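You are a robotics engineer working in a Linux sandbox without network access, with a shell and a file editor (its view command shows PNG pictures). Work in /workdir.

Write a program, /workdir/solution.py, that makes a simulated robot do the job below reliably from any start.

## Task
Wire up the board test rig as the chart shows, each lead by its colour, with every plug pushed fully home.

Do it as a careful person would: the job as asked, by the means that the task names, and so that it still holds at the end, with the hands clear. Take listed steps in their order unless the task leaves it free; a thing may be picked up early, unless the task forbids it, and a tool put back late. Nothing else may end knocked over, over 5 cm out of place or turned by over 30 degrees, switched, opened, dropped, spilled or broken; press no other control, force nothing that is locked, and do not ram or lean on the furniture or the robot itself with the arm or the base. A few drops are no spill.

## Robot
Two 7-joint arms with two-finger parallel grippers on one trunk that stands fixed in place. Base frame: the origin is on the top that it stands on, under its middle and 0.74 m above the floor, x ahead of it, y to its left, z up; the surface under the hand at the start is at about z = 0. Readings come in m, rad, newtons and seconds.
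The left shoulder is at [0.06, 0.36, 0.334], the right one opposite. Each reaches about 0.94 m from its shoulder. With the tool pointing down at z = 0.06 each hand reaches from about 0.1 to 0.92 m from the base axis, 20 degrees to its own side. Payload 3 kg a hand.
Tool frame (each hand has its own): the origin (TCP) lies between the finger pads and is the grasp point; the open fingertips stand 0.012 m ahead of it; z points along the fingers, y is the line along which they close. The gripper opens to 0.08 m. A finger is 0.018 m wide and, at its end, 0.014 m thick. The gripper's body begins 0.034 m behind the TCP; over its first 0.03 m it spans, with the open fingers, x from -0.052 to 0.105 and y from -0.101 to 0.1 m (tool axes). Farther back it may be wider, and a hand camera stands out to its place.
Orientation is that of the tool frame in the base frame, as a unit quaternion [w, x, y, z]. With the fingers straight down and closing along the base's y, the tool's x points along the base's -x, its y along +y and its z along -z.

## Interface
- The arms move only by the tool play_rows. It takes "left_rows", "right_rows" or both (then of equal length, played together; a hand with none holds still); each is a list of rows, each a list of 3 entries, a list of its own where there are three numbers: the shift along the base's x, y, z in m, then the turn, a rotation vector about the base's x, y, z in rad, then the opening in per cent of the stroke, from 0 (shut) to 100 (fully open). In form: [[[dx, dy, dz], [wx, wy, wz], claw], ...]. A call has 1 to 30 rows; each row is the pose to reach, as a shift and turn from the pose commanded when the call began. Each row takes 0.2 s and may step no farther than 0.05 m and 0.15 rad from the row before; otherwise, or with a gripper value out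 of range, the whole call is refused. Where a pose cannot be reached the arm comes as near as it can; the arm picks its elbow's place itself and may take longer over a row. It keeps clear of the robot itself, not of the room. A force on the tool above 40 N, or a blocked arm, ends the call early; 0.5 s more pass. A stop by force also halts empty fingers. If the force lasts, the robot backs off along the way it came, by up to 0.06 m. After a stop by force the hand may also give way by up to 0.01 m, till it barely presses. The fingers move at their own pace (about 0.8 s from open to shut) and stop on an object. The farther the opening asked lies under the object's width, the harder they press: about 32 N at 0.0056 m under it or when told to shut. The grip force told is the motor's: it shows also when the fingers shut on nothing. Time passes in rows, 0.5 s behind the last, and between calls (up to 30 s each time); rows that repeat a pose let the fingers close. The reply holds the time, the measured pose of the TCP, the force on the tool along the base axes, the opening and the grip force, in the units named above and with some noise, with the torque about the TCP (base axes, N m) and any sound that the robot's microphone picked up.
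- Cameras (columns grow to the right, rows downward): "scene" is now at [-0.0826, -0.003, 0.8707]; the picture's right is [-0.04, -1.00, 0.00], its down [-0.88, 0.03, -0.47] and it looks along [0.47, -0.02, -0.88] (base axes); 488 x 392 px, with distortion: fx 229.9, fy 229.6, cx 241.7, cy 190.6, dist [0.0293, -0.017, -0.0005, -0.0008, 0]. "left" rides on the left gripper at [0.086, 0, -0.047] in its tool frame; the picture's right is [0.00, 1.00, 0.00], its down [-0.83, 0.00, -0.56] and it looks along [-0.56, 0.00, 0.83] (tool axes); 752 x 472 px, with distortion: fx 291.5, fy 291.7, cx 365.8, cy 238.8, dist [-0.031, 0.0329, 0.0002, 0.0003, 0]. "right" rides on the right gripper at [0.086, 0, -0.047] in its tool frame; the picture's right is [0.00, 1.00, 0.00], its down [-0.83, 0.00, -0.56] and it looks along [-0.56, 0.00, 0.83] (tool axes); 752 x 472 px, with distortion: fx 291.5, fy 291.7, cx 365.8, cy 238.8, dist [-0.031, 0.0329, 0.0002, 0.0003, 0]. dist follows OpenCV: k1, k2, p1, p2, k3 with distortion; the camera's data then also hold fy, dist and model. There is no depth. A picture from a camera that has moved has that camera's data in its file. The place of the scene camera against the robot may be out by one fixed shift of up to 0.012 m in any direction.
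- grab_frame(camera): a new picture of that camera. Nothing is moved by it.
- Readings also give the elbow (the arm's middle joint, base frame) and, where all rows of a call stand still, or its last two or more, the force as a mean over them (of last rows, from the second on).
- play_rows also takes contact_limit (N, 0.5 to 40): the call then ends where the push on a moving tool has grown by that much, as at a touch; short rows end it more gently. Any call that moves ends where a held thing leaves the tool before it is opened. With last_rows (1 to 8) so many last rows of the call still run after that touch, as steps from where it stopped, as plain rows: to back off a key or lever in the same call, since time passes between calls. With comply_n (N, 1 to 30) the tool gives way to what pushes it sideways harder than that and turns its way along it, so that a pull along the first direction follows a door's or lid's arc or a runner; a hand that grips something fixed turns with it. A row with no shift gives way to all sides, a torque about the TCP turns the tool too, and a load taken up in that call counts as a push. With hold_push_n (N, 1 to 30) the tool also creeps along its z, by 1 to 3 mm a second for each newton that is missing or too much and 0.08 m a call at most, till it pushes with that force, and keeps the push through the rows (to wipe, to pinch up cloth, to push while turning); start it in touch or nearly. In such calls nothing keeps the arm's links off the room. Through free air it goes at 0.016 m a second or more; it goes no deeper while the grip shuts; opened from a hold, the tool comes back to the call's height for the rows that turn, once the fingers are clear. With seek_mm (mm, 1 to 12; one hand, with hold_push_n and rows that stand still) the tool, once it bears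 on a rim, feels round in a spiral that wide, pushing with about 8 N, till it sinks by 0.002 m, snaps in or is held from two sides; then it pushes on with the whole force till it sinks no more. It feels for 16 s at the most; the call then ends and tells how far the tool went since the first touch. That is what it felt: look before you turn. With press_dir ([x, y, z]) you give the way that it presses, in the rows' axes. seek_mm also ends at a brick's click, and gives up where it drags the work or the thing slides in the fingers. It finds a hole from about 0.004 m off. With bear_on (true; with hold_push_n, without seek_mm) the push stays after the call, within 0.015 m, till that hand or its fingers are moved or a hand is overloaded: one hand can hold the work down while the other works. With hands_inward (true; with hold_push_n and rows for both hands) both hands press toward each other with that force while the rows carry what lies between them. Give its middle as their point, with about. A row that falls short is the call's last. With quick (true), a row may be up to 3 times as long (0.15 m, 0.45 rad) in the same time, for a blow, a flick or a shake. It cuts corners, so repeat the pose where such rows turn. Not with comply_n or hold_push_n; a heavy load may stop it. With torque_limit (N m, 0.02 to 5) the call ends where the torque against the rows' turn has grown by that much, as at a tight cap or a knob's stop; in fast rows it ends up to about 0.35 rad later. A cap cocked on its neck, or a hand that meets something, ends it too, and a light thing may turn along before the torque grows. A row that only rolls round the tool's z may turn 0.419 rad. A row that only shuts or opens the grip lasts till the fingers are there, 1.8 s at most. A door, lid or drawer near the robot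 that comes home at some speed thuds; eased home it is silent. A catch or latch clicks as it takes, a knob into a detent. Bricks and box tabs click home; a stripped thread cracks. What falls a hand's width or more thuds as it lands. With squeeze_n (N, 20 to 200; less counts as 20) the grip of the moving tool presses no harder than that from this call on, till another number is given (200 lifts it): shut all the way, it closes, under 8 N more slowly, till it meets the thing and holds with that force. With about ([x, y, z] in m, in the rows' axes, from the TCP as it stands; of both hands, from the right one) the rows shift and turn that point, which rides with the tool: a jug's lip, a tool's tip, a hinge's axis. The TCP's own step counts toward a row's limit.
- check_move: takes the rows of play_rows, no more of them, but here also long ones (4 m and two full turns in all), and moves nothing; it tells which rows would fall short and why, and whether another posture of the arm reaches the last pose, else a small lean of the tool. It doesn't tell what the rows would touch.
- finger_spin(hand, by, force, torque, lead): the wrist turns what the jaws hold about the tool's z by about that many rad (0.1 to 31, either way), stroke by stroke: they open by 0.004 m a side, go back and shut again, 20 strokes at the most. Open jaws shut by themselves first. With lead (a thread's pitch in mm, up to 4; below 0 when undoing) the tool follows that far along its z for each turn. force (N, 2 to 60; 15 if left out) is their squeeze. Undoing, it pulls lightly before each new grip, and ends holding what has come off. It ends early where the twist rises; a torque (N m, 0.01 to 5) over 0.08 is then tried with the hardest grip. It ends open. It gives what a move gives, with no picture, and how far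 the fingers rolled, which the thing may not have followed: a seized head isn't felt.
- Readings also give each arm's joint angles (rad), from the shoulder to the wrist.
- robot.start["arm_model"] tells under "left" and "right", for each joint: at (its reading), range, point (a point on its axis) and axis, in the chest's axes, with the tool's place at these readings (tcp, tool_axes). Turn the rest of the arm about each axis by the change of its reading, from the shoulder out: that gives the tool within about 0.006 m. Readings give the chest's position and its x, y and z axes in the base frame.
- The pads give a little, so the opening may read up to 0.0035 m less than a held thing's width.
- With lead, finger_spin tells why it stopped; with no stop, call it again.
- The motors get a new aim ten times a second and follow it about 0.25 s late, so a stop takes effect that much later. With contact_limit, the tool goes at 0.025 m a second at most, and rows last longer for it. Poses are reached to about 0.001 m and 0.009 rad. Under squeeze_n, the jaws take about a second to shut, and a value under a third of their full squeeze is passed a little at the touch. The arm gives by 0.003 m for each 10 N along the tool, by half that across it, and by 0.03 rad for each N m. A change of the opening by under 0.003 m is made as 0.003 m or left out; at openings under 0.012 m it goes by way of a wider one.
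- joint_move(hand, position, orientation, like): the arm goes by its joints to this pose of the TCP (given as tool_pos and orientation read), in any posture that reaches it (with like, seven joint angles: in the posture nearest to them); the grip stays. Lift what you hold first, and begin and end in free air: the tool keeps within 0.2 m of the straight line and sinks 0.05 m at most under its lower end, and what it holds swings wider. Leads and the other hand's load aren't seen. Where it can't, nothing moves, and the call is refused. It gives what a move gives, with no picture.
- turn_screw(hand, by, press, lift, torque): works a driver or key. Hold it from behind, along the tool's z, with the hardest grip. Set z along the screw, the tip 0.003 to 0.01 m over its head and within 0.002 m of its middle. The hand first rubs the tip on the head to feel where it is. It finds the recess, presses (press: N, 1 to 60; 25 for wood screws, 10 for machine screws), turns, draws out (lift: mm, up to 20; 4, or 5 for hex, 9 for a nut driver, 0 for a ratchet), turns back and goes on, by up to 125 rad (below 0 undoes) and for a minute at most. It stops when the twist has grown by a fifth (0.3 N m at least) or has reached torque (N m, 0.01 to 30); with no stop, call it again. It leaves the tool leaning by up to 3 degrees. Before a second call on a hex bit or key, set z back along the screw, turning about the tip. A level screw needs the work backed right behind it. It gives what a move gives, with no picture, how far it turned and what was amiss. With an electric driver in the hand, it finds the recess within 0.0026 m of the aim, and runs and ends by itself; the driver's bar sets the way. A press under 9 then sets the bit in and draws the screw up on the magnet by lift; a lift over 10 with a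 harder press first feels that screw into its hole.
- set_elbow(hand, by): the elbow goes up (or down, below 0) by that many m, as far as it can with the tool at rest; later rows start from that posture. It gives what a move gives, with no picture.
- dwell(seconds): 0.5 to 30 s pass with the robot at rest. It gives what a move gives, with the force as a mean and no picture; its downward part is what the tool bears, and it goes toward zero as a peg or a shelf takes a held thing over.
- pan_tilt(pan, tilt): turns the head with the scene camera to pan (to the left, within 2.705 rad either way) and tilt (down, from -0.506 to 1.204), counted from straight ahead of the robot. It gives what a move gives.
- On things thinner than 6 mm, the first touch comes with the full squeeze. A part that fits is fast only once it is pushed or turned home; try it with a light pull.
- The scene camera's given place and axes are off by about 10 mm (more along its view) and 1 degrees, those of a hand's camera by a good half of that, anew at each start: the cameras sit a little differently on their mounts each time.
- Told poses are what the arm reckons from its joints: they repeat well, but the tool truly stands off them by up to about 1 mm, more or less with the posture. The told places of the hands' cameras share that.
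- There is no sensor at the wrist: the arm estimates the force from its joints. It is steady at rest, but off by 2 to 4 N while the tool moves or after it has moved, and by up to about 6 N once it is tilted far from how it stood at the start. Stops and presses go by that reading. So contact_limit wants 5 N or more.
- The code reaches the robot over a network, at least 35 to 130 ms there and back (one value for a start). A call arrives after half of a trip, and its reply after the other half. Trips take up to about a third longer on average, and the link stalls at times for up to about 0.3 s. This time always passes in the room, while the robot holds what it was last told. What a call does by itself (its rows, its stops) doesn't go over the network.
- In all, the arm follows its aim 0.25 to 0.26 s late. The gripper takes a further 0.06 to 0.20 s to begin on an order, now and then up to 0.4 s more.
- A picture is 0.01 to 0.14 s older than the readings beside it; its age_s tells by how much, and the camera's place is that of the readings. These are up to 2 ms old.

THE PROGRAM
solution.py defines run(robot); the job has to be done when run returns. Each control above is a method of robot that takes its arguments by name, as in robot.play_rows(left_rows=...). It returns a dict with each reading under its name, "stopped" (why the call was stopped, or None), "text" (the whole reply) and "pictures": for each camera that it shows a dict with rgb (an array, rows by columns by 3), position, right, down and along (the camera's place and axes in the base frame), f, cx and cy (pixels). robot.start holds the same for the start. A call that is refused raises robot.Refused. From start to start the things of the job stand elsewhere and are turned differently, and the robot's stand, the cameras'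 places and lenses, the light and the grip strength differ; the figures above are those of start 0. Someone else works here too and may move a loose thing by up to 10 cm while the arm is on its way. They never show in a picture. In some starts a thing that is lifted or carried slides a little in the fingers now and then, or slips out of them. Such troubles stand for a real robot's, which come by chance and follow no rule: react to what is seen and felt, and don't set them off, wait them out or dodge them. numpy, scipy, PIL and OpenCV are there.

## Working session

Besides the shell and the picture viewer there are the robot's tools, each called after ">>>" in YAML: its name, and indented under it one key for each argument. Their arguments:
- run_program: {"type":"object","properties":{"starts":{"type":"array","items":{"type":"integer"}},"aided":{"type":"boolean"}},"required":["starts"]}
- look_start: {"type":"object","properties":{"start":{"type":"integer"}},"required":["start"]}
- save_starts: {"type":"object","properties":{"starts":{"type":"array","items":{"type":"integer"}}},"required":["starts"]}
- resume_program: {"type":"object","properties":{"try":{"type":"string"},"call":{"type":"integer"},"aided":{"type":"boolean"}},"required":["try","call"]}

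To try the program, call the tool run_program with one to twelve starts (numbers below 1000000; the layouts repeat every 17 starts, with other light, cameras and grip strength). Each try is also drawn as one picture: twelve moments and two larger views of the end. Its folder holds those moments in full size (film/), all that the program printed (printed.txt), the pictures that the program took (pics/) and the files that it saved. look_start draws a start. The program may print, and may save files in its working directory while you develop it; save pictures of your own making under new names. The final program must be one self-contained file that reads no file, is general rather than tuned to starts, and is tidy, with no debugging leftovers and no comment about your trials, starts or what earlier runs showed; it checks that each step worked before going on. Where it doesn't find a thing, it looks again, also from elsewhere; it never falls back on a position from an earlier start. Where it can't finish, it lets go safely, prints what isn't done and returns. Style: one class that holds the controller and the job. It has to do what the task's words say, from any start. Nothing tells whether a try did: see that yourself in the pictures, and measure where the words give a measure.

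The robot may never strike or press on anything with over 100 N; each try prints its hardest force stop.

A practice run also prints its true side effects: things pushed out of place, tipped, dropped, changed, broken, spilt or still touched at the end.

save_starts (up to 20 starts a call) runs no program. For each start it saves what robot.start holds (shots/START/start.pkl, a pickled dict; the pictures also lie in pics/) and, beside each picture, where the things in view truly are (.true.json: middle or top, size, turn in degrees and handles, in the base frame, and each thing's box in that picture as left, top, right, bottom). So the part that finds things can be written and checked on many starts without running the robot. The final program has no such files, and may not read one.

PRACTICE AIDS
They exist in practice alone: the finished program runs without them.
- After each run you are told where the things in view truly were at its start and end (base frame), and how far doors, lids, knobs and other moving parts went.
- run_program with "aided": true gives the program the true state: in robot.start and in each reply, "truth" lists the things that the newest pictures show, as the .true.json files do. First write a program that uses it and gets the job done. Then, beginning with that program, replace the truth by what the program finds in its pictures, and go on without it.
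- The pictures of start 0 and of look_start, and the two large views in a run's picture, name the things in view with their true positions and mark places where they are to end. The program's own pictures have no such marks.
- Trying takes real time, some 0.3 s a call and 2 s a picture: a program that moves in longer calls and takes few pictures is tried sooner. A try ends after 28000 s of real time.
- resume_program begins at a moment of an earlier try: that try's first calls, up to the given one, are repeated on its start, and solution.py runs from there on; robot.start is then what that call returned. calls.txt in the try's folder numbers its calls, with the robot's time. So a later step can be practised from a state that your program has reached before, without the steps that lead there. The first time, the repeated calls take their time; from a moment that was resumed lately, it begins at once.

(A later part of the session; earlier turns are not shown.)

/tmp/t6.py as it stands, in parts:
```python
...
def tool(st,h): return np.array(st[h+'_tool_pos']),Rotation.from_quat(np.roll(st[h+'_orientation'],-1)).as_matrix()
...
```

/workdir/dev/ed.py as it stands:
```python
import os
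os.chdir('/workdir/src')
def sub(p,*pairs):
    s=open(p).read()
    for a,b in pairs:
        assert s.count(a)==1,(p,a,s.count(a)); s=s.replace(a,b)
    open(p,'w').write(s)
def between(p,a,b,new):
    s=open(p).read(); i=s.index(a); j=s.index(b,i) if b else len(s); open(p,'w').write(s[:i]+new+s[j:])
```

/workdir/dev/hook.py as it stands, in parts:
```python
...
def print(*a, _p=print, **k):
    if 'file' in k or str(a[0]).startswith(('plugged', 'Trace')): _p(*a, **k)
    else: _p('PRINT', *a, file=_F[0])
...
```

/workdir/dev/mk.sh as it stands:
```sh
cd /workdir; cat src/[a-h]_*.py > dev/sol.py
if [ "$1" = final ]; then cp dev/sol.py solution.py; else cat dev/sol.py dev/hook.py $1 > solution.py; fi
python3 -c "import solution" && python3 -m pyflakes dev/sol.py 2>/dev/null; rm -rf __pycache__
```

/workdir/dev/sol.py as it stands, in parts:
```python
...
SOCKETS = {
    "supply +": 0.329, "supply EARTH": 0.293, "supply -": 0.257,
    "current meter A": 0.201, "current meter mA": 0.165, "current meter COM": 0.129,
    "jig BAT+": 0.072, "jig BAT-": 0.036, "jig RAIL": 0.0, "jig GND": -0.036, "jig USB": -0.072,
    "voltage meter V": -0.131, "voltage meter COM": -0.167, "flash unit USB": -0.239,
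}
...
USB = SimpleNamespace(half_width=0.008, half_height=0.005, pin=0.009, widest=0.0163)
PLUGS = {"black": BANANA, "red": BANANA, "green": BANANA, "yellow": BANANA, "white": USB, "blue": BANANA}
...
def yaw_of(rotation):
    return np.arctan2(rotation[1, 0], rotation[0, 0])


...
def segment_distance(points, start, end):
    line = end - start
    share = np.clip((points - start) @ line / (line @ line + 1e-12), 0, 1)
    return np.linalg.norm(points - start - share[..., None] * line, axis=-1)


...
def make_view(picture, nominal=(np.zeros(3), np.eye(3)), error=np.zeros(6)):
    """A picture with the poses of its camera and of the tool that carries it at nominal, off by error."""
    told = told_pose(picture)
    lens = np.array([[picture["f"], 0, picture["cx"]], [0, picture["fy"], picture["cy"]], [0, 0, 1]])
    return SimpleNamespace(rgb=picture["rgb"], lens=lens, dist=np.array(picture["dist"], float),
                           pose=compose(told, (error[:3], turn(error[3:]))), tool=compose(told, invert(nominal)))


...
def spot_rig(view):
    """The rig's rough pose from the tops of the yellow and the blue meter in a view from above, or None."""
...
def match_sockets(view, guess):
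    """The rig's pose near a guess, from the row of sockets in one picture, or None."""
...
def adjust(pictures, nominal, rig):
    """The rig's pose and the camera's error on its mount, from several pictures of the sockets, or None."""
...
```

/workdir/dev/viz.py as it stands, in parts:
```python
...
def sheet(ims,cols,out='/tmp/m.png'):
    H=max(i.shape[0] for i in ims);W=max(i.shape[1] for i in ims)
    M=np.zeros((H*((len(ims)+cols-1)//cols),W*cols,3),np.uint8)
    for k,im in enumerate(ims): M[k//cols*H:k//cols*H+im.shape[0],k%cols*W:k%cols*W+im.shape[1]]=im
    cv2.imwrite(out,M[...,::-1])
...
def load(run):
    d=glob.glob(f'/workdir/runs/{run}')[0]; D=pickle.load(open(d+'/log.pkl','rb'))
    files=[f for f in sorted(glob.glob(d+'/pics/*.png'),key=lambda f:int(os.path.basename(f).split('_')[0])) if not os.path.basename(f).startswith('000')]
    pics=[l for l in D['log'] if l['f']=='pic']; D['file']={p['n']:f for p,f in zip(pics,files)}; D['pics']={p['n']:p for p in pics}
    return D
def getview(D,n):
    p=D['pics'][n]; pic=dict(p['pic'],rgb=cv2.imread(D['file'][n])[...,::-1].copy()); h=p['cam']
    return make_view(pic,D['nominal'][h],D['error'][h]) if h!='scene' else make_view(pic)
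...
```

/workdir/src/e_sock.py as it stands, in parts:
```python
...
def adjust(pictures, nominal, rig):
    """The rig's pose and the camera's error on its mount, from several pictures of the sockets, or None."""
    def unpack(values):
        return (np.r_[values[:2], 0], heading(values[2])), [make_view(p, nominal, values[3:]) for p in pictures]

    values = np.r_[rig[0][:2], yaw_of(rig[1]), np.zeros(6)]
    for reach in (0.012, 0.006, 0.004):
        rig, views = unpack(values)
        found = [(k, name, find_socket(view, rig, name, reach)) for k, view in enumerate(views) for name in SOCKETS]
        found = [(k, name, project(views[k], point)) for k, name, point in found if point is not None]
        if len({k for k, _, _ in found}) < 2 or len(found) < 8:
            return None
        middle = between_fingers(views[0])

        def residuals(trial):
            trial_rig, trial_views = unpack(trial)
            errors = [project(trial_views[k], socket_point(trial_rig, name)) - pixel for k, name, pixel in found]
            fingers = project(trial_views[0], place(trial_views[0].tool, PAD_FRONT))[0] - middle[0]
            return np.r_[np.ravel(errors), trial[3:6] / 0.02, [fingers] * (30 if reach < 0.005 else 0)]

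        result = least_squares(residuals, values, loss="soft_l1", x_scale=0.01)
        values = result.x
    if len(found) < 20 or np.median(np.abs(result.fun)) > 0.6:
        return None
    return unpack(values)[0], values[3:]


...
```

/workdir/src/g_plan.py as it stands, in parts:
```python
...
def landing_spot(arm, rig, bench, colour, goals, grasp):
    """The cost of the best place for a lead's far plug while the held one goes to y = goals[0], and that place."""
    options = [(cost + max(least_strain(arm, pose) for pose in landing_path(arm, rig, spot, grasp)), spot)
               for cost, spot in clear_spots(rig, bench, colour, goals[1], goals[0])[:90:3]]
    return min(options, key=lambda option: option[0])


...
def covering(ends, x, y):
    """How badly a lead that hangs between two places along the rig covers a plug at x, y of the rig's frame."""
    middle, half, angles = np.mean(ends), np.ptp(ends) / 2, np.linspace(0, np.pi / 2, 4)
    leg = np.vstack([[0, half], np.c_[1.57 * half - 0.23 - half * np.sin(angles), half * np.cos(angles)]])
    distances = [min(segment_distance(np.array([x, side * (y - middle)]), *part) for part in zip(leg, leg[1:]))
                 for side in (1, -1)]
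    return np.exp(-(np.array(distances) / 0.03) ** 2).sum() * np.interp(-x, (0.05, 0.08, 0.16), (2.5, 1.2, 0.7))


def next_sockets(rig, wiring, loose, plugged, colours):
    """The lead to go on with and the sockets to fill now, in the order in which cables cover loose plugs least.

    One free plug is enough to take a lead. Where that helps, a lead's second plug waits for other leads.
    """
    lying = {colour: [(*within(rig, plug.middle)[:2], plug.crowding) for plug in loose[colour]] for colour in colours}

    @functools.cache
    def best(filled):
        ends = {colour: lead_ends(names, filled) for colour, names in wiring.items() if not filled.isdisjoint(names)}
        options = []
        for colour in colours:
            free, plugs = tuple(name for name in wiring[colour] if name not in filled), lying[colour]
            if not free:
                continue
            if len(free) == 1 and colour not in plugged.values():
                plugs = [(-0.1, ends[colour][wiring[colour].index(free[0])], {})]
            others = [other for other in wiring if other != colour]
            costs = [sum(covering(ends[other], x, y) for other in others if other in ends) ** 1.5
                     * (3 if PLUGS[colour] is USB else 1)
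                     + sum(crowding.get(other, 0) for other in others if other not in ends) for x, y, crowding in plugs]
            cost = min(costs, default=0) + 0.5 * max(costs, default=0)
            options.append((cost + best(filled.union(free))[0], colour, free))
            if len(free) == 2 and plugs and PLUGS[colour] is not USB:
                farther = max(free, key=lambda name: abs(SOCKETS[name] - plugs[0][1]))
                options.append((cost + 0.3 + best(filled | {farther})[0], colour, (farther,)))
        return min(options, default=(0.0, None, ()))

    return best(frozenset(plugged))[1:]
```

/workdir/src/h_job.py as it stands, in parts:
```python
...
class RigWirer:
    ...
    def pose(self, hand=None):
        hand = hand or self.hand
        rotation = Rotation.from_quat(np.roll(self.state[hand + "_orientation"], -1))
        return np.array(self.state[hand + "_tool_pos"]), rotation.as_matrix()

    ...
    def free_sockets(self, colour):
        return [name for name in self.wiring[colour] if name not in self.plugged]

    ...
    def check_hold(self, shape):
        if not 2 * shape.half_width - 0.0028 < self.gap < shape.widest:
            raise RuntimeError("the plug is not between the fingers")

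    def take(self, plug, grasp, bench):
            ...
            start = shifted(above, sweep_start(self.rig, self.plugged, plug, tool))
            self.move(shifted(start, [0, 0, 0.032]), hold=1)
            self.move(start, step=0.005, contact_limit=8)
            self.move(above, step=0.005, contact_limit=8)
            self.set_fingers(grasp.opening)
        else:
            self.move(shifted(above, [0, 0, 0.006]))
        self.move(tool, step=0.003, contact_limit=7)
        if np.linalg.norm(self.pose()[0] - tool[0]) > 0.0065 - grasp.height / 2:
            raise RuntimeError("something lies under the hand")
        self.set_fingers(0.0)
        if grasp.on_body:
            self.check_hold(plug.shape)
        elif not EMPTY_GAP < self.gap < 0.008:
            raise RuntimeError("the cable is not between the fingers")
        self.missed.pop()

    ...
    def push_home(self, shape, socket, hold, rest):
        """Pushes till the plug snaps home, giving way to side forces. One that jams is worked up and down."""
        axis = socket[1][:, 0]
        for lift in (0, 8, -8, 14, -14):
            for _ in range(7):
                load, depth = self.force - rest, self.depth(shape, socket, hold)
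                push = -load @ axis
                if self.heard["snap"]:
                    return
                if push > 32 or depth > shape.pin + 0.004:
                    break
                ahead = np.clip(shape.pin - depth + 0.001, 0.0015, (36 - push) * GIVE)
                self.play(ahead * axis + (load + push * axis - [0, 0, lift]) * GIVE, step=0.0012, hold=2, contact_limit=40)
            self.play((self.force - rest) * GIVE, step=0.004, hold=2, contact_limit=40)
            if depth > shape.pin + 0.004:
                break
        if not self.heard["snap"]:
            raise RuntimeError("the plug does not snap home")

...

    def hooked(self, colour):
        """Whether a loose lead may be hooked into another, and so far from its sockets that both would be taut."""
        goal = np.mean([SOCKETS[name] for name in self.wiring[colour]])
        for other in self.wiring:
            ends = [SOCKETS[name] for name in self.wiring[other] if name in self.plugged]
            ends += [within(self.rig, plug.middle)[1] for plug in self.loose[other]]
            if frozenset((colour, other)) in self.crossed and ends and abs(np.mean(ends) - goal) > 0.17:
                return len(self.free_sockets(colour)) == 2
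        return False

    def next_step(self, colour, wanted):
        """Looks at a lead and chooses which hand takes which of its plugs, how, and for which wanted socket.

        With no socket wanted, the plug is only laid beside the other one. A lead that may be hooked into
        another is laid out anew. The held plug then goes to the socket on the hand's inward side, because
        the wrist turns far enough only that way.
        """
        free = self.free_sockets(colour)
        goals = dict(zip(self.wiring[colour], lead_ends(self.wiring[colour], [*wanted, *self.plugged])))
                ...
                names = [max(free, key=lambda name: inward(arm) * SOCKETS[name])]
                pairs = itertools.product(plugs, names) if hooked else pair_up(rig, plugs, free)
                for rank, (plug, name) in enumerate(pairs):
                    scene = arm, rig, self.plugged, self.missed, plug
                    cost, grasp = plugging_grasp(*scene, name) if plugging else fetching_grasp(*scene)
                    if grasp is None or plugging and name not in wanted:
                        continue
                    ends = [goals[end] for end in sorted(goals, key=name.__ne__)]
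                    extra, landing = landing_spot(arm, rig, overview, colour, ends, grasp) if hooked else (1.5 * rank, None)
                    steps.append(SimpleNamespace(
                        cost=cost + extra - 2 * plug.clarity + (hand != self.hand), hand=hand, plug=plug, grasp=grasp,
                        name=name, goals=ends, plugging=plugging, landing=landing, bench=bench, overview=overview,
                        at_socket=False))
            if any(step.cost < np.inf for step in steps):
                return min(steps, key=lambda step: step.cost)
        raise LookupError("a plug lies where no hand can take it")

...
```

>>> run_program:
  starts: [18,24,29,33]
  aided: true

```text
start 18: the program ran to its end; ended at 187 s after 115 calls; force stops 0; side effects: none; picture: runs/016_start18/film.png
truly, at the start (base frame, m): black rig lead middle [0.225, 0.242, 0.003]; black test plug middle [0.332, 0.295, 0.006], turned -74.0 degrees; black test plug middle [0.344, 0.255, 0.006], turned -74.0 degrees; red rig lead middle [0.21, 0.069, 0.003]; red test plug middle [0.326, 0.1, 0.006], turned -85.0 degrees; red test plug middle [0.33, 0.058, 0.006], turned -85.0 degrees; green rig lead middle [0.316, 0.014, 0.003]; green test plug middle [0.421, 0.07, 0.006], turned -72.0 degrees; green test plug middle [0.434, 0.03, 0.006], turned -72.0 degrees; yellow rig lead middle [0.317, -0.115, 0.005]; yellow test plug middle [0.41, -0.041, 0.006], turned -65.0 degrees; yellow test plug middle [0.432, -0.075, 0.006], turned -61.0 degrees; white rig lead middle [0.319, -0.128, 0.003]; white test plug middle [0.439, -0.127, 0.005], turned -105.0 degrees; white test plug middle [0.425, -0.169, 0.005], turned -91.0 degrees; blue rig lead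 middle [0.234, -0.248, 0.003]
truly, at the end (base frame, m): black rig lead middle [0.225, 0.242, 0.003]; black test plug middle [0.332, 0.295, 0.006], turned -74.0 degrees; black test plug middle [0.344, 0.255, 0.006], turned -74.0 degrees; red rig lead middle [0.21, 0.069, 0.003]; red test plug middle [0.326, 0.1, 0.006], turned -85.0 degrees; red test plug middle [0.33, 0.058, 0.006], turned -85.0 degrees; green rig lead middle [0.316, 0.014, 0.003]; green test plug middle [0.421, 0.07, 0.006], turned -72.0 degrees; green test plug middle [0.434, 0.03, 0.006], turned -72.0 degrees; yellow rig lead middle [0.317, -0.115, 0.005]; yellow test plug middle [0.41, -0.041, 0.006], turned -65.0 degrees; yellow test plug middle [0.432, -0.075, 0.006], turned -61.0 degrees; white rig lead middle [0.319, -0.128, 0.003]; white test plug middle [0.439, -0.127, 0.005], turned -105.0 degrees; white test plug middle [0.425, -0.169, 0.005], turned -91.0 degrees; blue rig lead middle [0.234, -0.248, 0.003]
plugged 0 t 186.6 calls 115

start 24: the program ran to its end; ended at 1070 s after 563 calls; force stops 0; side effects: none; picture: runs/016_start24/film.png
truly, at the start (base frame, m): black rig lead middle [0.26, 0.248, 0.003]; red rig lead middle [0.325, 0.109, 0.003]; red test plug middle [0.429, 0.164, 0.006], turned -74.0 degrees; red test plug middle [0.445, 0.129, 0.006], turned -76.0 degrees; green rig lead middle [0.236, 0.075, 0.003]; green test plug middle [0.353, 0.052, 0.006], turned -112.0 degrees; yellow rig lead middle [0.281, -0.106, 0.003]; yellow test plug middle [0.38, -0.037, 0.006], turned -63.0 degrees; yellow test plug middle [0.396, -0.076, 0.006], turned -70.0 degrees; white rig lead middle [0.25, -0.171, 0.003]; white test plug middle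 [0.355, -0.141, 0.005], turned -85.0 degrees; white test plug middle [0.374, -0.175, 0.005], turned -85.0 degrees; blue rig lead middle [0.294, -0.288, 0.003]; blue test plug middle [0.412, -0.265, 0.006], turned -89.0 degrees; blue test plug middle [0.412, -0.307, 0.006], turned -89.0 degrees
truly, at the end (base frame, m): black rig lead middle [0.371, 0.102, 0.024]; black test plug middle [0.458, 0.018, 0.04], turned -90.0 degrees; red rig lead middle [0.376, 0.204, 0.022]; green rig lead middle [0.346, -0.116, 0.018]; green test plug middle [0.458, -0.054, 0.04], turned -90.0 degrees; green test plug middle [0.458, -0.185, 0.04], turned -90.0 degrees; yellow rig lead middle [0.386, 0.015, 0.021]; yellow test plug middle [0.458, 0.054, 0.04], turned 90.0 degrees; white rig lead middle [0.352, -0.165, 0.016]; white test plug middle [0.455, -0.09, 0.04], turned -89.0 degrees; white test plug middle [0.455, -0.257, 0.039], turned -90.0 degrees; blue rig lead middle [0.344, -0.082, 0.021]; blue test plug middle [0.457, -0.018, 0.04], turned -90.0 degrees; blue test plug middle [0.457, -0.149, 0.04], turned -90.0 degrees
plugged 12 t 1069.8 calls 563

start 29: the program ran to its end; ended at 1468 s after 852 calls; force stops 0; side effects: none; picture: runs/016_start29/film.png
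truly, at the start (base frame, m): black rig lead middle [0.3, 0.433, 0.003]; black test plug middle [0.409, 0.381, 0.006], turned -125.0 degrees; black test plug middle [0.384, 0.347, 0.006], turned -125.0 degrees; red rig lead middle [0.317, 0.249, 0.003]; red test plug middle [0.433, 0.282, 0.006], turned -84.0 degrees; red test plug middle [0.437, 0.24, 0.006], turned -84.0 degrees; green rig lead middle [0.282, 0.104, 0.004]; green test plug middle [0.391, 0.156, 0.006], turned -76.0 degrees; green test plug middle [0.401, 0.115, 0.006], turned -76.0 degrees; yellow rig lead middle [0.308, 0.087, 0.004]; yellow test plug middle [0.421, 0.045, 0.006], turned -120.0 degrees; yellow test plug middle [0.399, 0.009, 0.006], turned -118.0 degrees; white rig lead middle [0.274, -0.064, 0.003]; white test plug middle [0.389, -0.031, 0.005], turned -90.0 degrees; white test plug middle [0.388, -0.081, 0.005], turned -81.0 degrees; blue rig lead middle [0.301, -0.082, 0.004]
truly, at the end (base frame, m): black rig lead middle [0.356, 0.23, 0.023]; black test plug middle [0.457, 0.339, 0.04], turned -89.0 degrees; red rig lead middle [0.344, 0.346, 0.02]; red test plug middle [0.457, 0.411, 0.04], turned -90.0 degrees; red test plug middle [0.457, 0.283, 0.04], turned -90.0 degrees; green rig lead middle [0.531, -0.014, 0.105]; yellow rig lead middle [0.343, 0.17, 0.019]; yellow test plug middle [0.456, 0.211, 0.04], turned -90.0 degrees; white rig lead middle [0.348, -0.076, 0.02]; white test plug middle [0.455, -0.156, 0.04], turned -92.0 degrees; blue rig lead middle [0.344, 0.016, 0.021]
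plugged 10 t 1468.4 calls 852

start 33: the program ran to its end; ended at 804 s after 457 calls; force stops 0; side effects: none; picture: runs/016_start33/film.png
truly, at the start (base frame, m): black rig lead middle [0.24, 0.087, 0.003]; black test plug middle [0.322, 0.173, 0.006], turned -54.0 degrees; black test plug middle [0.347, 0.14, 0.006], turned -54.0 degrees; red rig lead middle [0.268, 0.0, 0.003]; red test plug middle [0.361, 0.076, 0.006], turned -61.0 degrees; red test plug middle [0.382, 0.04, 0.006], turned -61.0 degrees; green rig lead middle [0.257, -0.081, 0.003]; green test plug middle [0.354, -0.011, 0.006], turned -64.0 degrees; green test plug middle [0.372, -0.049, 0.006], turned -64.0 degrees; yellow rig lead middle [0.321, -0.162, 0.003]; yellow test plug middle [0.431, -0.114, 0.006], turned -76.0 degrees; yellow test plug middle [0.441, -0.155, 0.006], turned -76.0 degrees; white rig lead middle [0.263, -0.238, 0.002]; white test plug middle [0.38, -0.247, 0.005], turned -104.0 degrees; white test plug middle [0.369, -0.287, 0.005], turned -104.0 degrees; blue rig lead middle [0.321, -0.332, 0.003]
truly, at the end (base frame, m): black rig lead middle [0.36, 0.039, 0.023]; black test plug middle [0.458, 0.139, 0.04], turned -90.0 degrees; red rig lead middle [0.369, 0.094, 0.025]; red test plug middle [0.457, 0.211, 0.04], turned -89.0 degrees; red test plug middle [0.458, 0.083, 0.04], turned -90.0 degrees; green rig lead middle [0.344, -0.211, 0.022]; yellow rig lead middle [0.377, -0.08, 0.028]; yellow test plug middle [0.458, 0.011, 0.04], turned -90.0 degrees; yellow test plug middle [0.458, -0.046, 0.04], turned -90.0 degrees; white rig lead middle [0.348, -0.275, 0.02]; white test plug middle [0.455, -0.19, 0.04], turned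 -89.0 degrees; white test plug middle [0.455, -0.357, 0.04], turned -91.0 degrees; blue rig lead middle [0.345, -0.184, 0.018]; blue test plug middle [0.458, -0.118, 0.04], turned -90.0 degrees
plugged 12 t 804.1 calls 457
```

```bash
cd /workdir; grep -E "^(>|=|!!|PRINT)" runs/016_start18/notes.txt | cut -c1-200 | head -30; python3 dev/ev.py 016_start24 016_start33 016_start29 | grep -v seek | cut -c1-130
```

```text
> measure_rig ([469.6 -15.9   0. ] e[0. 0. 0.])
= adjust None
= adjust None
= adjust None
!! measure_rig RuntimeError('the sockets were not found')
PRINT Trouble: the sockets were not found
> let_go ()
> measure_rig ([469.6 -15.9   0. ] e[0. 0. 0.])
= adjust None
= adjust None
= adjust None
!! measure_rig RuntimeError('the sockets were not found')
PRINT Trouble: the sockets were not found
> let_go ()
> measure_rig ([469.7 -16.    0. ] e[0. 0. 0.])
= adjust None
= adjust None
= adjust None
!! measure_rig RuntimeError('the sockets were not found')
PRINT Trouble: the sockets were not found
> let_go ()
PRINT Not done: the black lead is not in the socket supply -.
PRINT Not done: the black lead is not in the socket jig BAT-.
PRINT Not done: the red lead is not in the socket supply +.
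PRINT Not done: the red lead is not in the socket current meter A.
PRINT Not done: the green lead is not in the socket jig GND.
PRINT Not done: the green lead is not in the socket voltage meter COM.
PRINT Not done: the yellow lead is not in the socket current meter COM.
PRINT Not done: the yellow lead is not in the socket jig BAT+.
PRINT Not done: the white lead is not in the socket jig USB.
== 016_start24
# (red, (supply +, current meter A))
#57 r red 427,163 y16 c1.9 >+ s0.0  L370,169
#103 r red 367,170 y-8 c2.0 >A s0.0  
# (yellow, (current meter COM, jig BAT+))
#127 r yellow 394,-77 y20 c1.9 >COM s0.0  L370,60
#161 r yellow 370,57 y-20 c1.9 >BAT+ s0.0  
# (black, (supply -, jig BAT-))
#195 r black 375,270 y22 c1.8 >BAT- s0.0 l43 h125 
   #198 #198 REFUSED joint_move it found no way there; not
#236 r black 375,321 y72 c1.9 >- s-0.2  
# (white, (jig USB, flash unit USB))
#266 r white 390,-135 y-57 c1.9 >USB s0.2 l6  
   #289 !! push_home ('the plug does not snap home')
   #290 > reseat (white, jig USB)
#302 r white 440,-99 y-26 c1.9 >USB s0.4  
#332 l white 378,-171 y-28 c1.8 >USB s0.0  
# (green, (jig GND, voltage meter COM))
#359 l green 339,14 y-27 c1.9 >COM s0.0  
#387 l green 391,75 y54 c1.9 >GND s-0.4 l1 h363 
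   #400 !! aim ('the lead is caught or has left the fingers')
   #402 !! lay_down ('the lead is caught or has left the fingers')
   PRINT The plug is put down on the spot: the lead is caught or has left
   #405 > shed_cable (1)
   #408 > shed_cable (1)
#416 l green 388,-4 y13 c1.9 >GND s0.0 h360 
# (blue, (jig RAIL, voltage meter V))
#455 l blue 410,-265 y1 c2.0 >RAIL s0.0 h148 
#498 l blue 409,-295 y-53 c1.9 >V s0.8 h95 
== 016_start33
# (red, (supply +, current meter A))
#56 r red 359,75 y29 c2.0 >+ s-0.2  
#81 r red 385,44 y-31 c2.0 >A s0.0  
# (yellow, (current meter COM, jig BAT+))
#106 r yellow 429,-115 y13 c1.9 >COM s0.0  
#131 r yellow 438,-152 y-20 c2.0 >BAT+ s0.2  
# (blue, (jig RAIL))
#158 r blue 438,-344 y-16 c1.9 >RAIL s0.0  
#187 FETCH r blue 424,-377 y-48 c1.9 >V @-24 s0.6  
# (white, (jig USB, flash unit USB))
#209 l white 380,-247 y-15 c1.9 >USB s0.0  
#241 r white 371,-288 y-25 c1.8 >USB s0.0  
# (blue, (voltage meter V))
#271 l blue 385,-192 y-19 c1.7 >V s0.0 l1 h111 
# (green, (jig GND, voltage meter COM))
#307 r green 370,-49 y19 c1.4 >COM s0.0 l59 h179 
#339 r green 353,-24 y65 c1.8 >GND s0.0 l41 h118 
# (black, (supply -, jig BAT-))
#371 r black 345,138 y36 c1.9 >BAT- s0.0  
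#402 r black 331,195 y76 c1.9 >- s0.0  
== 016_start29
# (red, (supply +, current meter A))
#59 l red 431,282 y6 c1.9 >+ s0.0  
#88 l red 436,243 y-23 c1.9 >A s0.2  
# (yellow, (current meter COM, jig BAT+))
#115 l yellow 419,45 y-30 c2.0 >COM s0.2  
#141 l yellow 394,11 y-40 c1.9 >BAT+ s0.0  
# (blue, (jig RAIL))
#167 l blue 410,-126 y-30 c2.0 >RAIL s0.0  
#196 FETCH l blue 389,-159 y-50 c2.0 >V @-24 s0.3  
# (white, (jig USB, flash unit USB))
#213 l white 391,-31 y-10 c1.9 >USB s0.0  
#237 l white 386,-76 y-24 c1.8 >USB s0.0  
# (blue, (voltage meter V))
#263 l blue 393,16 y-16 c1.9 >V s0.0 h109 
# (green, (jig GND, voltage meter COM))
#291 FETCH l green 420,174 y-6 c1.4 >COM @-64 s-0.2 l12 h163 L371,34
   #300 !! take ('something lies under the hand')
#309 FETCH r green 430,176 y5 c1.5 >GND @-74 s-0.0 l19 h228 L389,-102
   #323 !! lay_out ('the lead is caught or has left the fingers')
#334 FETCH r green 428,180 y-3 c1.4 >GND @-63 s-0.1 l1 h197 L379,-88
   #341 !! take ('something lies under the hand')
#348 FETCH r green 441,179 y6 c1.4 >GND @-153 s-0.1 l57 h52 L379,-88
   #359 !! lay_out ('the lead is caught or has left the fingers')
   #360 !! lay_down ('the lead is caught or has left the fingers')
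   PRINT The plug is put down on the spot: the lead is caught or has left
#376 FETCH r green 404,226 y41 c1.7 >GND @-193 s0.2  L379,-88
   #393 #393 REFUSED joint_move it found no way there; not
   #396 #396 REFUSED joint_move it found no way there; not
   #399 #399 REFUSED joint_move it found no way there; not
   #402 #402 REFUSED joint_move it found no way there; not
   #405 #405 REFUSED joint_move it found no way there; not
   #419 !! next_step LookupError('a plug lies where no hand can take it')
   PRINT The green lead has to wait: a plug lies where no hand can take i
# (black, (supply -, jig BAT-))
#432 r black 384,350 y-35 c1.9 >BAT- s0.4 l3  
   #435 #435 REFUSED joint_move it found no way there; not
   #437 #437 REFUSED joint_move it found no way there; not
#472 FETCH r black 449,392 y47 c1.4 >- @-114 s-0.1  
#503 r black 354,229 y63 c1.9 >- s-0.2  
# (green, (jig GND, voltage meter COM))
   #608 !! locate LookupError('no loose plug was found')
   PRINT The green lead has to wait: no loose plug was found
# (green, (jig GND, voltage meter COM))
   #680 !! locate LookupError('no loose plug was found')
   PRINT The green lead has to wait: no loose plug was found
# (green, (jig GND, voltage meter COM))
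   #752 !! locate LookupError('no loose plug was found')
   PRINT The green lead has to wait: no loose plug was found
# (green, (jig GND, voltage meter COM))
   #824 !! locate LookupError('no loose plug was found')
   PRINT The green lead has to wait: no loose plug was found
```

```bash
cd /workdir; cat > dev/t33.py <<'E'
import sys; sys.path.insert(0,'/workdir/dev')
from viz import *
import sol
D=load(sys.argv[1]); ns=sorted(D['pics']); g=spot_rig(getview(D,ns[0]))
pics=[dict(D['pics'][n]['pic'],rgb=cv2.imread(D['file'][n])[...,::-1].copy()) for n in ns[1:5]]
m=match_sockets(make_view(pics[0]),g); print(m[0]*1000,np.degrees(yaw_of(m[1])))
o=sol.socket_likeness
def sl(*a):
    r=o(*a); print('%.2f'%r.max(),end=' '); return r
sol.socket_likeness=sl
ol=sol.least_squares
def ls(*a,**k):
    r=ol(*a,**k); print('\nLS',len(r.fun),np.median(np.abs(r.fun)).round(2),r.x*1000); return r
sol.least_squares=ls
print(sol.adjust(pics,D['nominal']['left'],m))
sheet([p['rgb'] for p in pics],2)
E
python3 dev/t33.py 016_start18
```

```text
[463.6 -12.9   0. ] -3.1805546814635168e-15
0.77 0.82 0.83 0.86 0.89 0.93 0.93 0.93 0.94 0.91 0.78 0.96 0.74 0.77 0.76 0.74 0.77 0.81 0.82 0.77 0.89 0.86 0.74 0.74 0.55 0.54 0.56 0.58 0.64 0.68 0.62 0.78 0.74 0.63 0.92 0.92 0.40 0.39 0.45 0.29 0.31 0.46 0.38 0.30 None
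```

View /tmp/m.png

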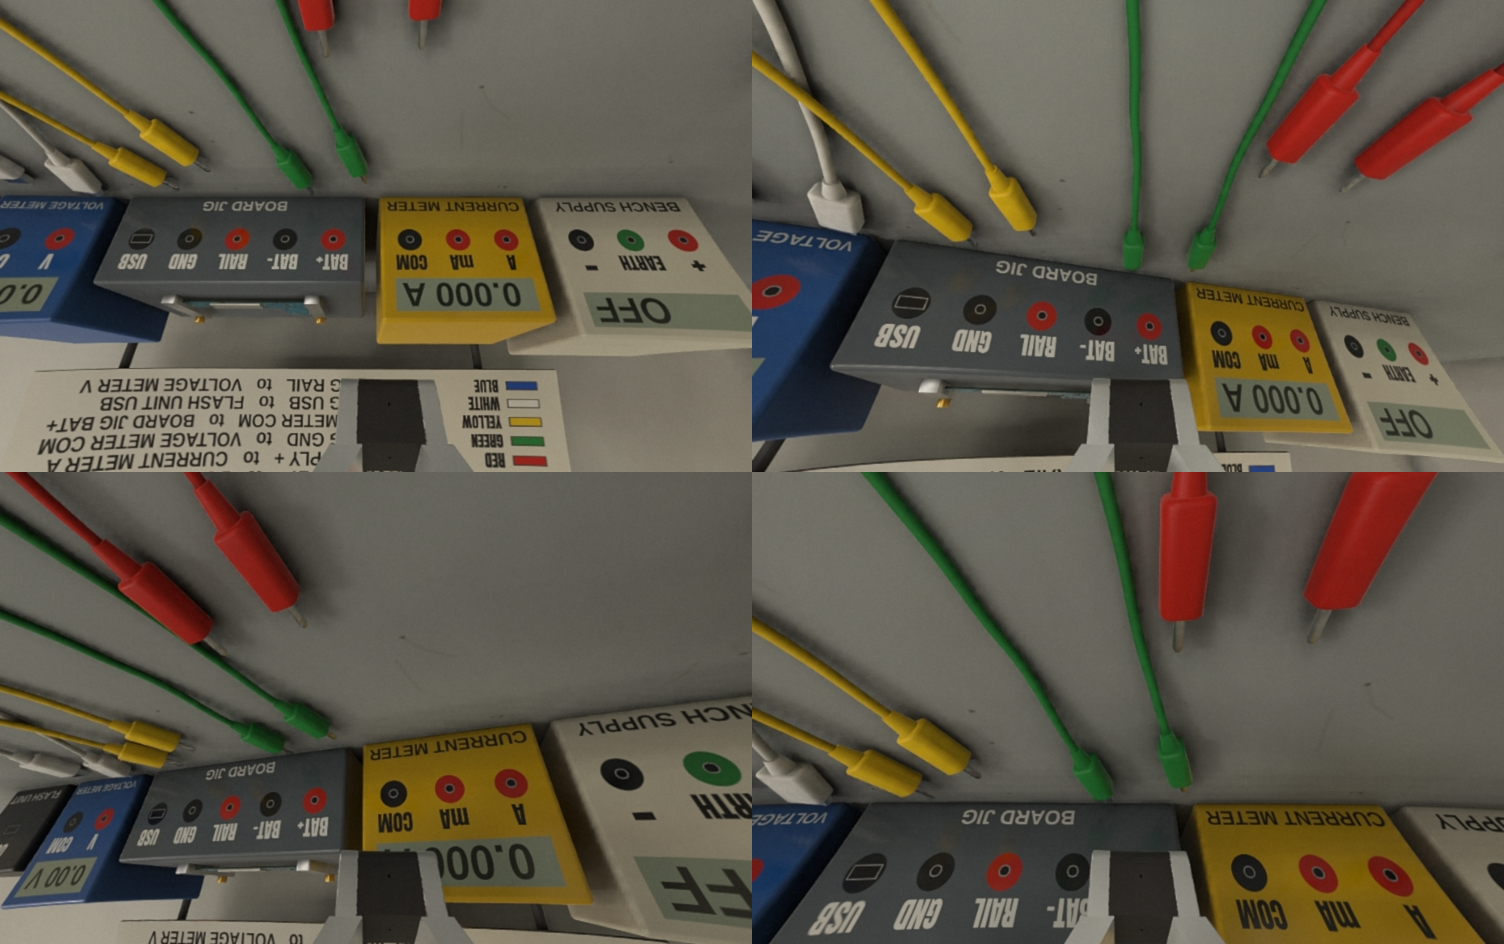

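```bash
cd /workdir; python3 - <<'E'
import sys; sys.path.insert(0,'/workdir/dev')
from ed import *
sub('e_sock.py',('for reach in (0.012, 0.006, 0.004):','for reach in (0.02, 0.012, 0.006, 0.004):'),
 ("        if len({k for k, _, _ in found}) < 2 or len(found) < 8:\n","        if len(found) < 4:\n"),
 ("trial[3:6] / 0.02, [fingers]","trial[3:] / np.repeat([0.02, 0.2], 3), [fingers]"))
E
sh dev/mk.sh; python3 dev/t33.py 016_start18 | grep -v "^0\.[0-9]* 0"; grep -h "= adjust" runs/01[3-6]*/notes.txt | grep -v None | sed 's/.*\], \[//' | tr -s ' ' | tr '\n' ';'
```

```text
[463.6 -12.9   0. ] -3.1805546814635168e-15
LS 88 0.08 [470.2 -19.3   1.2  -6.1  -7.9  10.5   0.8  -0.9  -5. ]
LS 88 0.08 [470.2 -19.2   1.2  -6.1  -7.9  10.5   0.9  -0.9  -5. ]
LS 88 0.08 [470.2 -19.3   1.2  -6.1  -7.9  10.5   0.9  -0.9  -4.9]
LS 118 0.04 [470.  -19.   -0.   -5.5  -7.9  10.5   0.7  -2.   -4.3]
((array([ 0.5, -0. ,  0. ]), array([[ 1.,  0.,  0.],
       [-0.,  1.,  0.],
       [ 0.,  0.,  1.]])), array([-0., -0.,  0.,  0., -0., -0.]))
 0.9 -4.8 -1.9 -7.8 7.7 0.9]);-3.1 -0.5 -1.1 -6.6 14.1 -1.9]); 0. 1.6 5.6 -13.4 2.8 9.6]); 1. 0.1 -2.7 -6.8 -3. -3.6]); -9.1 -4.5 -1.3 4.7 -10. 5. ]);-1.8 -6.3 -0.2 6.3 -0.2 -9.4]);-1.9 -0.4 1.9 -0.9 4.6 8.6]);-2.3 -0.7 3.6 1.2 3.3 2.7]);-1.1 -3. 0. -4.8 -0.7 4.8]); 3.5 0.8 5.2 13.6 -7.6 -6.1]); 5.3 1.1 2.9 4.8 10.7 7.2]); -3.2 -0.8 7. -13.5 1.2 2.7]); 1. -4.8 -2.1 -7.5 7.7 1.1]);-3.1 -0.1 -1.7 -4.3 14. -1.4]); 2.5 -2.2 -0.3 -1.6 -0.2 -4.6]);-1.9 3.5 7. 7.6 7. 6. ]);-0.8 0.3 -5.7 -9.3 -1.1 -0.8]);-3.6 1. -6.6 1.5 14.1 -0.2]);-1.6 4.2 -7.1 0.6 -7. 1.2]); 1.4 5.1 9. -10.8 -0.4 -4.8]);-5.2 -1.3 -2.4 4.7 13.8 9.1]); 8. 6. 15.4 -3.4 2.9 8.7]); 2.3 -5.2 6.6 -3.2 6.9 7. ]);-0.6 6.4 -5.3 7.4 -5.7 -9.1]);
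```

```bash
cd /workdir; cat dev/over.py; python3 dev/over.py 016_start29 100 430
```

```text
import sys; sys.path.insert(0,'/workdir/dev')
from viz import *
D=load(sys.argv[1]); lo,hi=int(sys.argv[2]),int(sys.argv[3]); step=int(sys.argv[4]) if len(sys.argv)>4 else 1
L=[l for l in D['log'] if l['f']=='look_down' and lo<=l['n']<=hi and D['pics'][l['n']]['pic']['position'][2]>0.28][::step][:12]
ims=[]
for l in L:
    n=l['n']; v=getview(D,n); rig=D['rigs'][D['pics'][n]['cam']]
    y=within(rig,v.pose[0])[1]
    grid=plane_grid(place(rig,[0.015,y+0.27,0.01]),np.array([0,-0.00125,0]),np.array([-0.00125,0,0]),432,240)
    im=sample(v.rgb,project(v,grid),cv2.INTER_CUBIC); im=np.clip(im*(130/np.median(im)),0,255).astype(np.uint8)
    cv2.putText(im,str(n),(5,230),0,.7,(255,0,255),2); ims.append(im)
sheet(ims,3)
```

View /tmp/m.png

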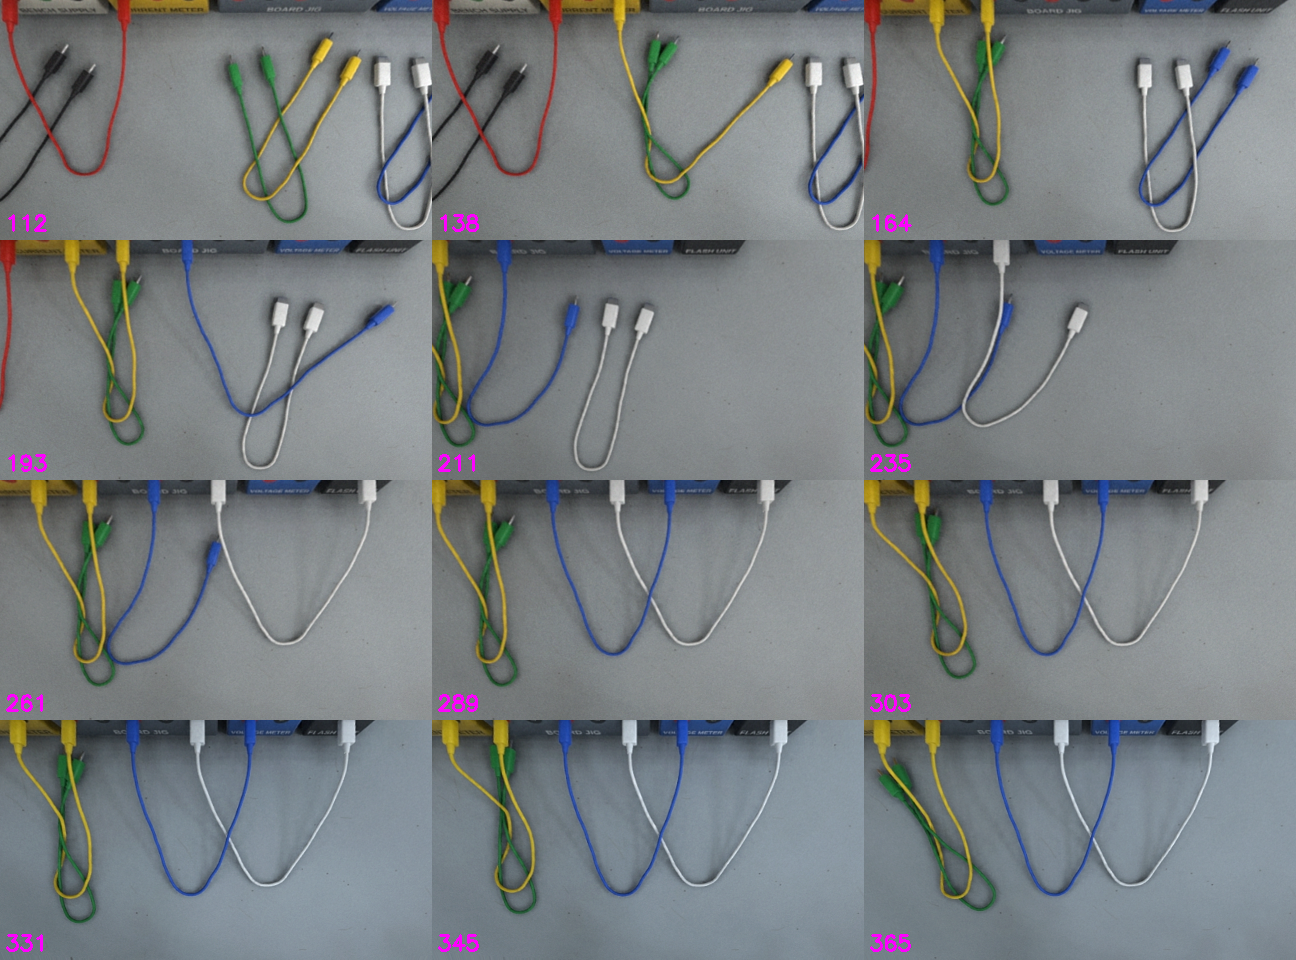

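```bash
cd /workdir; awk '/#266 /,/#303 /' runs/016_start24/notes.txt | cut -c1-175 | grep -v joint | head -70
```

```text
   #266 PIC
= look_down <green [339.1  14.3   5.7] yaw -26 c1.93> <white [ 390.3 -135.3    5.4] yaw -57 c1.86> <white [ 375.  -167.1    4.6] yaw -49 c1.77> <blue [ 409.2 -265.4    5.9] ya
= locate <green [339.1  14.3   5.7] yaw -26 c1.93> <white [ 390.3 -135.3    5.4] yaw -57 c1.86> <white [ 375.  -167.1    4.6] yaw -49 c1.77> <blue [ 409.2 -265.4    5.9] yaw 1
= next_step PLUG r <white [ 390.3 -135.3    5.4] yaw -57 c1.86> >jig USB <at [-21.   0.] yaw 0.2 tilt 0.40 b0 l6 h0> land None cost -1.9
> carry_out (PLUG r <white [ 390.3 -135.3    5.4] yaw -57 c1.86> >jig USB <at [-21.   0.] yaw 0.2 tilt 0.40 b0 l6 h0> land None cost -1.9)
> take (<white [ 390.3 -135.3    5.4] yaw -57 c1.86>, <at [-21.   0.] yaw 0.2 tilt 0.40 b0 l6 h0>)
   #269 play_ r t563 [ -0.3  -0.2 -73.4] -> [ 386.4 -129.9   62. ] F [ 0.2 -1.3  2.5] g29.2 q    
   #270 PIC
= fit [ 397.9 -147.1    5.4] e[  0.8   0.1 -57.3] -> [ 398.1 -148.2    5.8] e[ -0.3  -1.  -57.8] 51/63
   #271 play_ r t564 [  0.5  -0.5 -26.9] -> [ 386.4 -129.7   34.1] F [-0.6 -0.7  0.5] g29.2 q    
   #272 play_ r t566 [  0.5  -0.7 -18.3] -> [ 387.1 -130.4   21.5] F [-0.3 -1.3  2.2] g29.2 q   STOP stopped in row 7 (right hand): the force on the tool changed by as much as
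   #273 play_ r t567 [0. 0. 0.] -> [ 387.1 -130.4   21.8] F [ 0.1 -0.6  2.2] g15.0 q    
  truth [(array([ 391., -134.,    5.]), -57.0, 90), (array([ 375., -166.,    5.]), -48.0, 90)]
   #274 play_ r t568 [-5.6  0.   2. ] -> [ 381.8 -129.9   23.1] F [ 0.3  0.2 -0.6] g15.0 q    
   #275 play_ r t572 [ 0.   0.  71.9] -> [ 381.3 -130.    95.3] F [-0.4 -1.3  1.2] g15.0 q [ 2.3  0.7 -1.3  2.7  0.8  0.4  1.1]   
> aim (<white [ 390.3 -135.3    5.4] yaw -57 c1.86>, jig USB, [-12.9   0.   23.6] e[-179.9  -22.7  180. ])
   #276 play_ r t574 [22.3 21.2  6.5] -> [ 403.7 -108.5  102.2] F [-1.2 -1.   1.3] g15.0 q [ 1.8  0.3 -0.9  2.8  0.5 -0.1  0.4]   
   #277 play_ r t576 [ 22.9  -0.4 -17.4] -> [ 426.8 -109.2   84.6] F [-1.2  0.8  2.3] g15.0 q    
   #278 PIC
= socket_offset [0.  0.5 0.3]
= aim [468.7 -90.6  40.3] e[ 0.   0.  -0.3]
  truth [(array([ 433., -110.,   68.]), -4.0, 90), (array([ 377., -169.,    5.]), -37.0, 90)]
> enter (_, [468.7 -90.6  40.3] e[ 0.   0.  -0.3], [-12.9   0.   23.6] e[-179.9  -22.7  180. ])
   #279 play_ r t576 [ 2.9 18.8 -3.5] -> [429.2 -90.3  80.9] F [1.1 0.1 3.1] g15.0 q    
   #280 play_ r t578 [  2.5  -0.1 -23.8] -> [431.8 -90.8  56.8] F [-1.7  0.8  3.3] g15.0 q    
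   #281 play_ r t579 [1.9 0.4 0.3] -> [433.7 -90.8  57.7] F [-0.6 -0.   1.1] g15.0 q    
   #282 play_ r t582 [10.5 -0.1  0. ] -> [440.8 -89.9  57. ] F [-11.3   0.6   2.4] g14.6 q    
   #283 play_ r t583 [-3.  0. -0.] -> [440.5 -90.4  57.1] F [-3.1  1.3  1.8] g14.6 q    
   #284 play_ r t586 [0. 0. 0.] -> [443.3 -87.5  58.3] F [-7.4  0.2  2.1] g0.0 q   STOP stopped in row 4 (right hand): the held thing left the tool; the commanded pose is now 
left_tool_pos: [0.5996, 0.3295, 0.7797]
left_orientation: [0.342, 0.0, 0.94, -0.001]
left_force: [-3.0, 0.9, 1.8]
left_mean force: [-2.87, 0.87, 1.62]
left_ft_torque: [-0.09, -0.08, -0.23]
left_finger_gap: 0.0
left_finger_force: 22.2
= enter [-630.  -40. 1150.]
> push_home (_, [468.7 -90.6  40.3] e[ 0.   0.  -0.3], [-12.9   0.   23.6] e[-179.9  -22.7  180. ], [-630.  -40. 1150.])
   #285 play_ r t588 [5.4 0.  0.3] -> [448.7 -87.6  59.1] F [-0.5 -0.6  1.9] g0.0 q    
   #286 play_ r t589 [ 1.5 -0.2  0.2] -> [449.6 -87.8  59.4] F [ 0.1 -0.   1.7] g0.0 q    
   #287 play_ r t591 [ 1.5 -0.   0.2] -> [451.4 -87.7  59. ] F [ 0.5 -0.1  2.5] g0.0 q    
   #288 play_ r t592 [ 1.5 -0.   0.4] -> [452.9 -87.8  59.1] F [0.4 0.4 1.9] g0.0 q    
   #289 play_ r t593 [0.3 0.1 0.2] -> [452.8 -87.7  59.1] F [0.4 0.4 1.9] g0.0 q    
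!! push_home RuntimeError('the plug does not snap home')
!! carry_out RuntimeError('the plug does not snap home')
PRINT Trouble: the plug does not snap home
> let_go ()
   #290 play_ r t602 [  0.    0.  190.9] -> [453.3 -87.7 250.8] F [-0.5 -0.2  0.5] g0.0 q [ 2.6  0.5 -1.9  2.6  0.5  0.4  0.4]   
> reseat (white, jig USB)
   #293 PIC
= look_down <white [440.1 -98.8   5.8] yaw -26 c1.85> <white [ 376.7 -169.7    5.2] yaw 143 c1.14> <blue [ 408.3 -265.8    5.2] yaw 1 c1.96>
= plug_at_socket None
   #295 PIC
= look_down <green [385.2 126.8   4.9] yaw -2 c1.68> <white [440.2 -99.6   4.1] yaw -25 c1.75> <blue [ 408.7 -266.9    4.7] yaw 1 c1.89>
= plug_at_socket None
   #297 PIC
= look_down <white [440.2 -98.8   6.1] yaw -26 c1.88> <blue [ 408.5 -265.4    5.5] yaw 0 c1.98> <blue [ 409.  -307.9    5.2] yaw 0 c1.96>
= plug_at_socket None
> next_step (white, (jig USB, flash unit USB))
   #300 PIC
= look_down <green [338.   13.3   5.9] yaw -26 c1.97> <green [386.4 123.6   5.4] yaw -8 c1.77> <white [ 439.5 -100.2    6.2] yaw -26 c1.95> <white [ 376.8 -170.9    5.1] yaw -
> locate (white)
   #302 PIC
= look_down <green [338.8  14.1   5.8] yaw -26 c1.92> <white [440.  -99.3   6.6] yaw -26 c1.92> <white [ 377.  -170.4    4.2] yaw -37 c1.81> <blue [ 409.  -265.3    5.7] yaw 1
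= locate <green [338.8  14.1   5.8] yaw -26 c1.92> <white [440.  -99.3   6.6] yaw -26 c1.92> <white [ 377.  -170.4    4.2] yaw -37 c1.81> <blue [ 409.  -265.3    5.7] yaw 1 c2
= next_step PLUG r <white [440.  -99.3   6.6] yaw -26 c1.92> >jig USB <at [-21.   0.] yaw 0.4 tilt 0.40 b0 l0 h0> land None cost -1.7
> carry_out (PLUG r <white [440.  -99.3   6.6] yaw -26 c1.92> >jig USB <at [-21.   0.] yaw 0.4 tilt 0.40 b0 l0 h0> land None cost -1.7)
> take (<white [440.  -99.3   6.6] yaw -26 c1.92>, <at [-21.   0.] yaw 0.4 tilt 0.40 b0 l0 h0>)
```

```bash
cd /workdir; python3 - <<'E'
import sys; sys.path.insert(0,'/workdir/dev')
from ed import *
between('g_plan.py','    middle, half, angles = np.mean(ends)','def next_sockets','''    middle, half = np.mean(ends), np.ptp(ends) / 2
    leg = np.array([[0, half], [-0.07, half], [-0.18, 0.022], [-0.2, 0]])
    distances = [min(segment_distance(np.array([x, side * (y - middle)]), *part) for part in zip(leg, leg[1:]))
                 for side in (1, -1)]
    return (np.exp(-(np.array(distances) / 0.028) ** 2).sum() * np.interp(-x, (0.04, 0.08, 0.16), (2.0, 1.0, 0.7))
            * np.interp(half, (0.03, 0.06), (2.5, 1.0)))


''')
between('h_job.py','    def hooked','    def next_step','''    def hooked(self, colour):
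        """Whether a loose lead may be hooked into one that goes far from it. The keyed lead is kept lying flat."""
        middles = {lead: np.mean([SOCKETS[name] for name in names]) for lead, names in self.wiring.items()}
        return len(self.free_sockets(colour)) == 2 and PLUGS[colour] is not USB and any(
            frozenset((colour, other)) in self.crossed and abs(middles[other] - middles[colour]) > 0.15
            for other in middles)

''')
sub('h_job.py',("""                    extra, landing = landing_spot(arm, rig, overview, colour, ends, grasp) if hooked else (1.5 * rank, None)
""","""                    extra, landing = 1.5 * rank + 6 * hooked, None
                    if hooked and grasp.behind < 0.065:
                        extra, landing = landing_spot(arm, rig, overview, colour, ends, grasp)
"""),
("""        if np.linalg.norm(self.pose()[0] - tool[0]) > 0.0065 - grasp.height / 2:
""","""        short = self.pose()[0] - tool[0]
        if np.linalg.norm(short) > 0.0055 or grasp.height + short[2] > plug.shape.half_height + 0.0005:
"""),
("""                if self.heard["snap"]:
                    return
""","""                if self.heard["snap"]:
                    return
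                self.check_hold(shape)
"""))
E
sh dev/mk.sh; python3 dev/t31.py | grep "^  "
```

```text
     ['green>COM', 'black', 'red', 'yellow', 'green>GND', 'white', 'blue'] 0.0s
     ['green>COM', 'black', 'red', 'yellow', 'green>GND', 'white', 'blue'] 0.0s
     ['black', 'white', 'green', 'red', 'yellow', 'blue'] 0.0s
     ['green>COM', 'black', 'red', 'yellow', 'green>GND', 'white', 'blue'] 0.0s
     ['white', 'green', 'red', 'black', 'yellow', 'blue'] 0.0s
     ['red', 'white', 'green', 'yellow', 'black', 'blue'] 0.0s
     ['white', 'green>COM', 'red', 'yellow', 'green>GND', 'black', 'blue'] 0.0s
     ['white', 'green', 'red', 'yellow', 'black', 'blue'] 0.0s
     ['white', 'green', 'red', 'yellow', 'black', 'blue'] 0.0s
     ['white', 'green', 'black>BAT-', 'red', 'black>-', 'yellow', 'blue'] 0.0s
```

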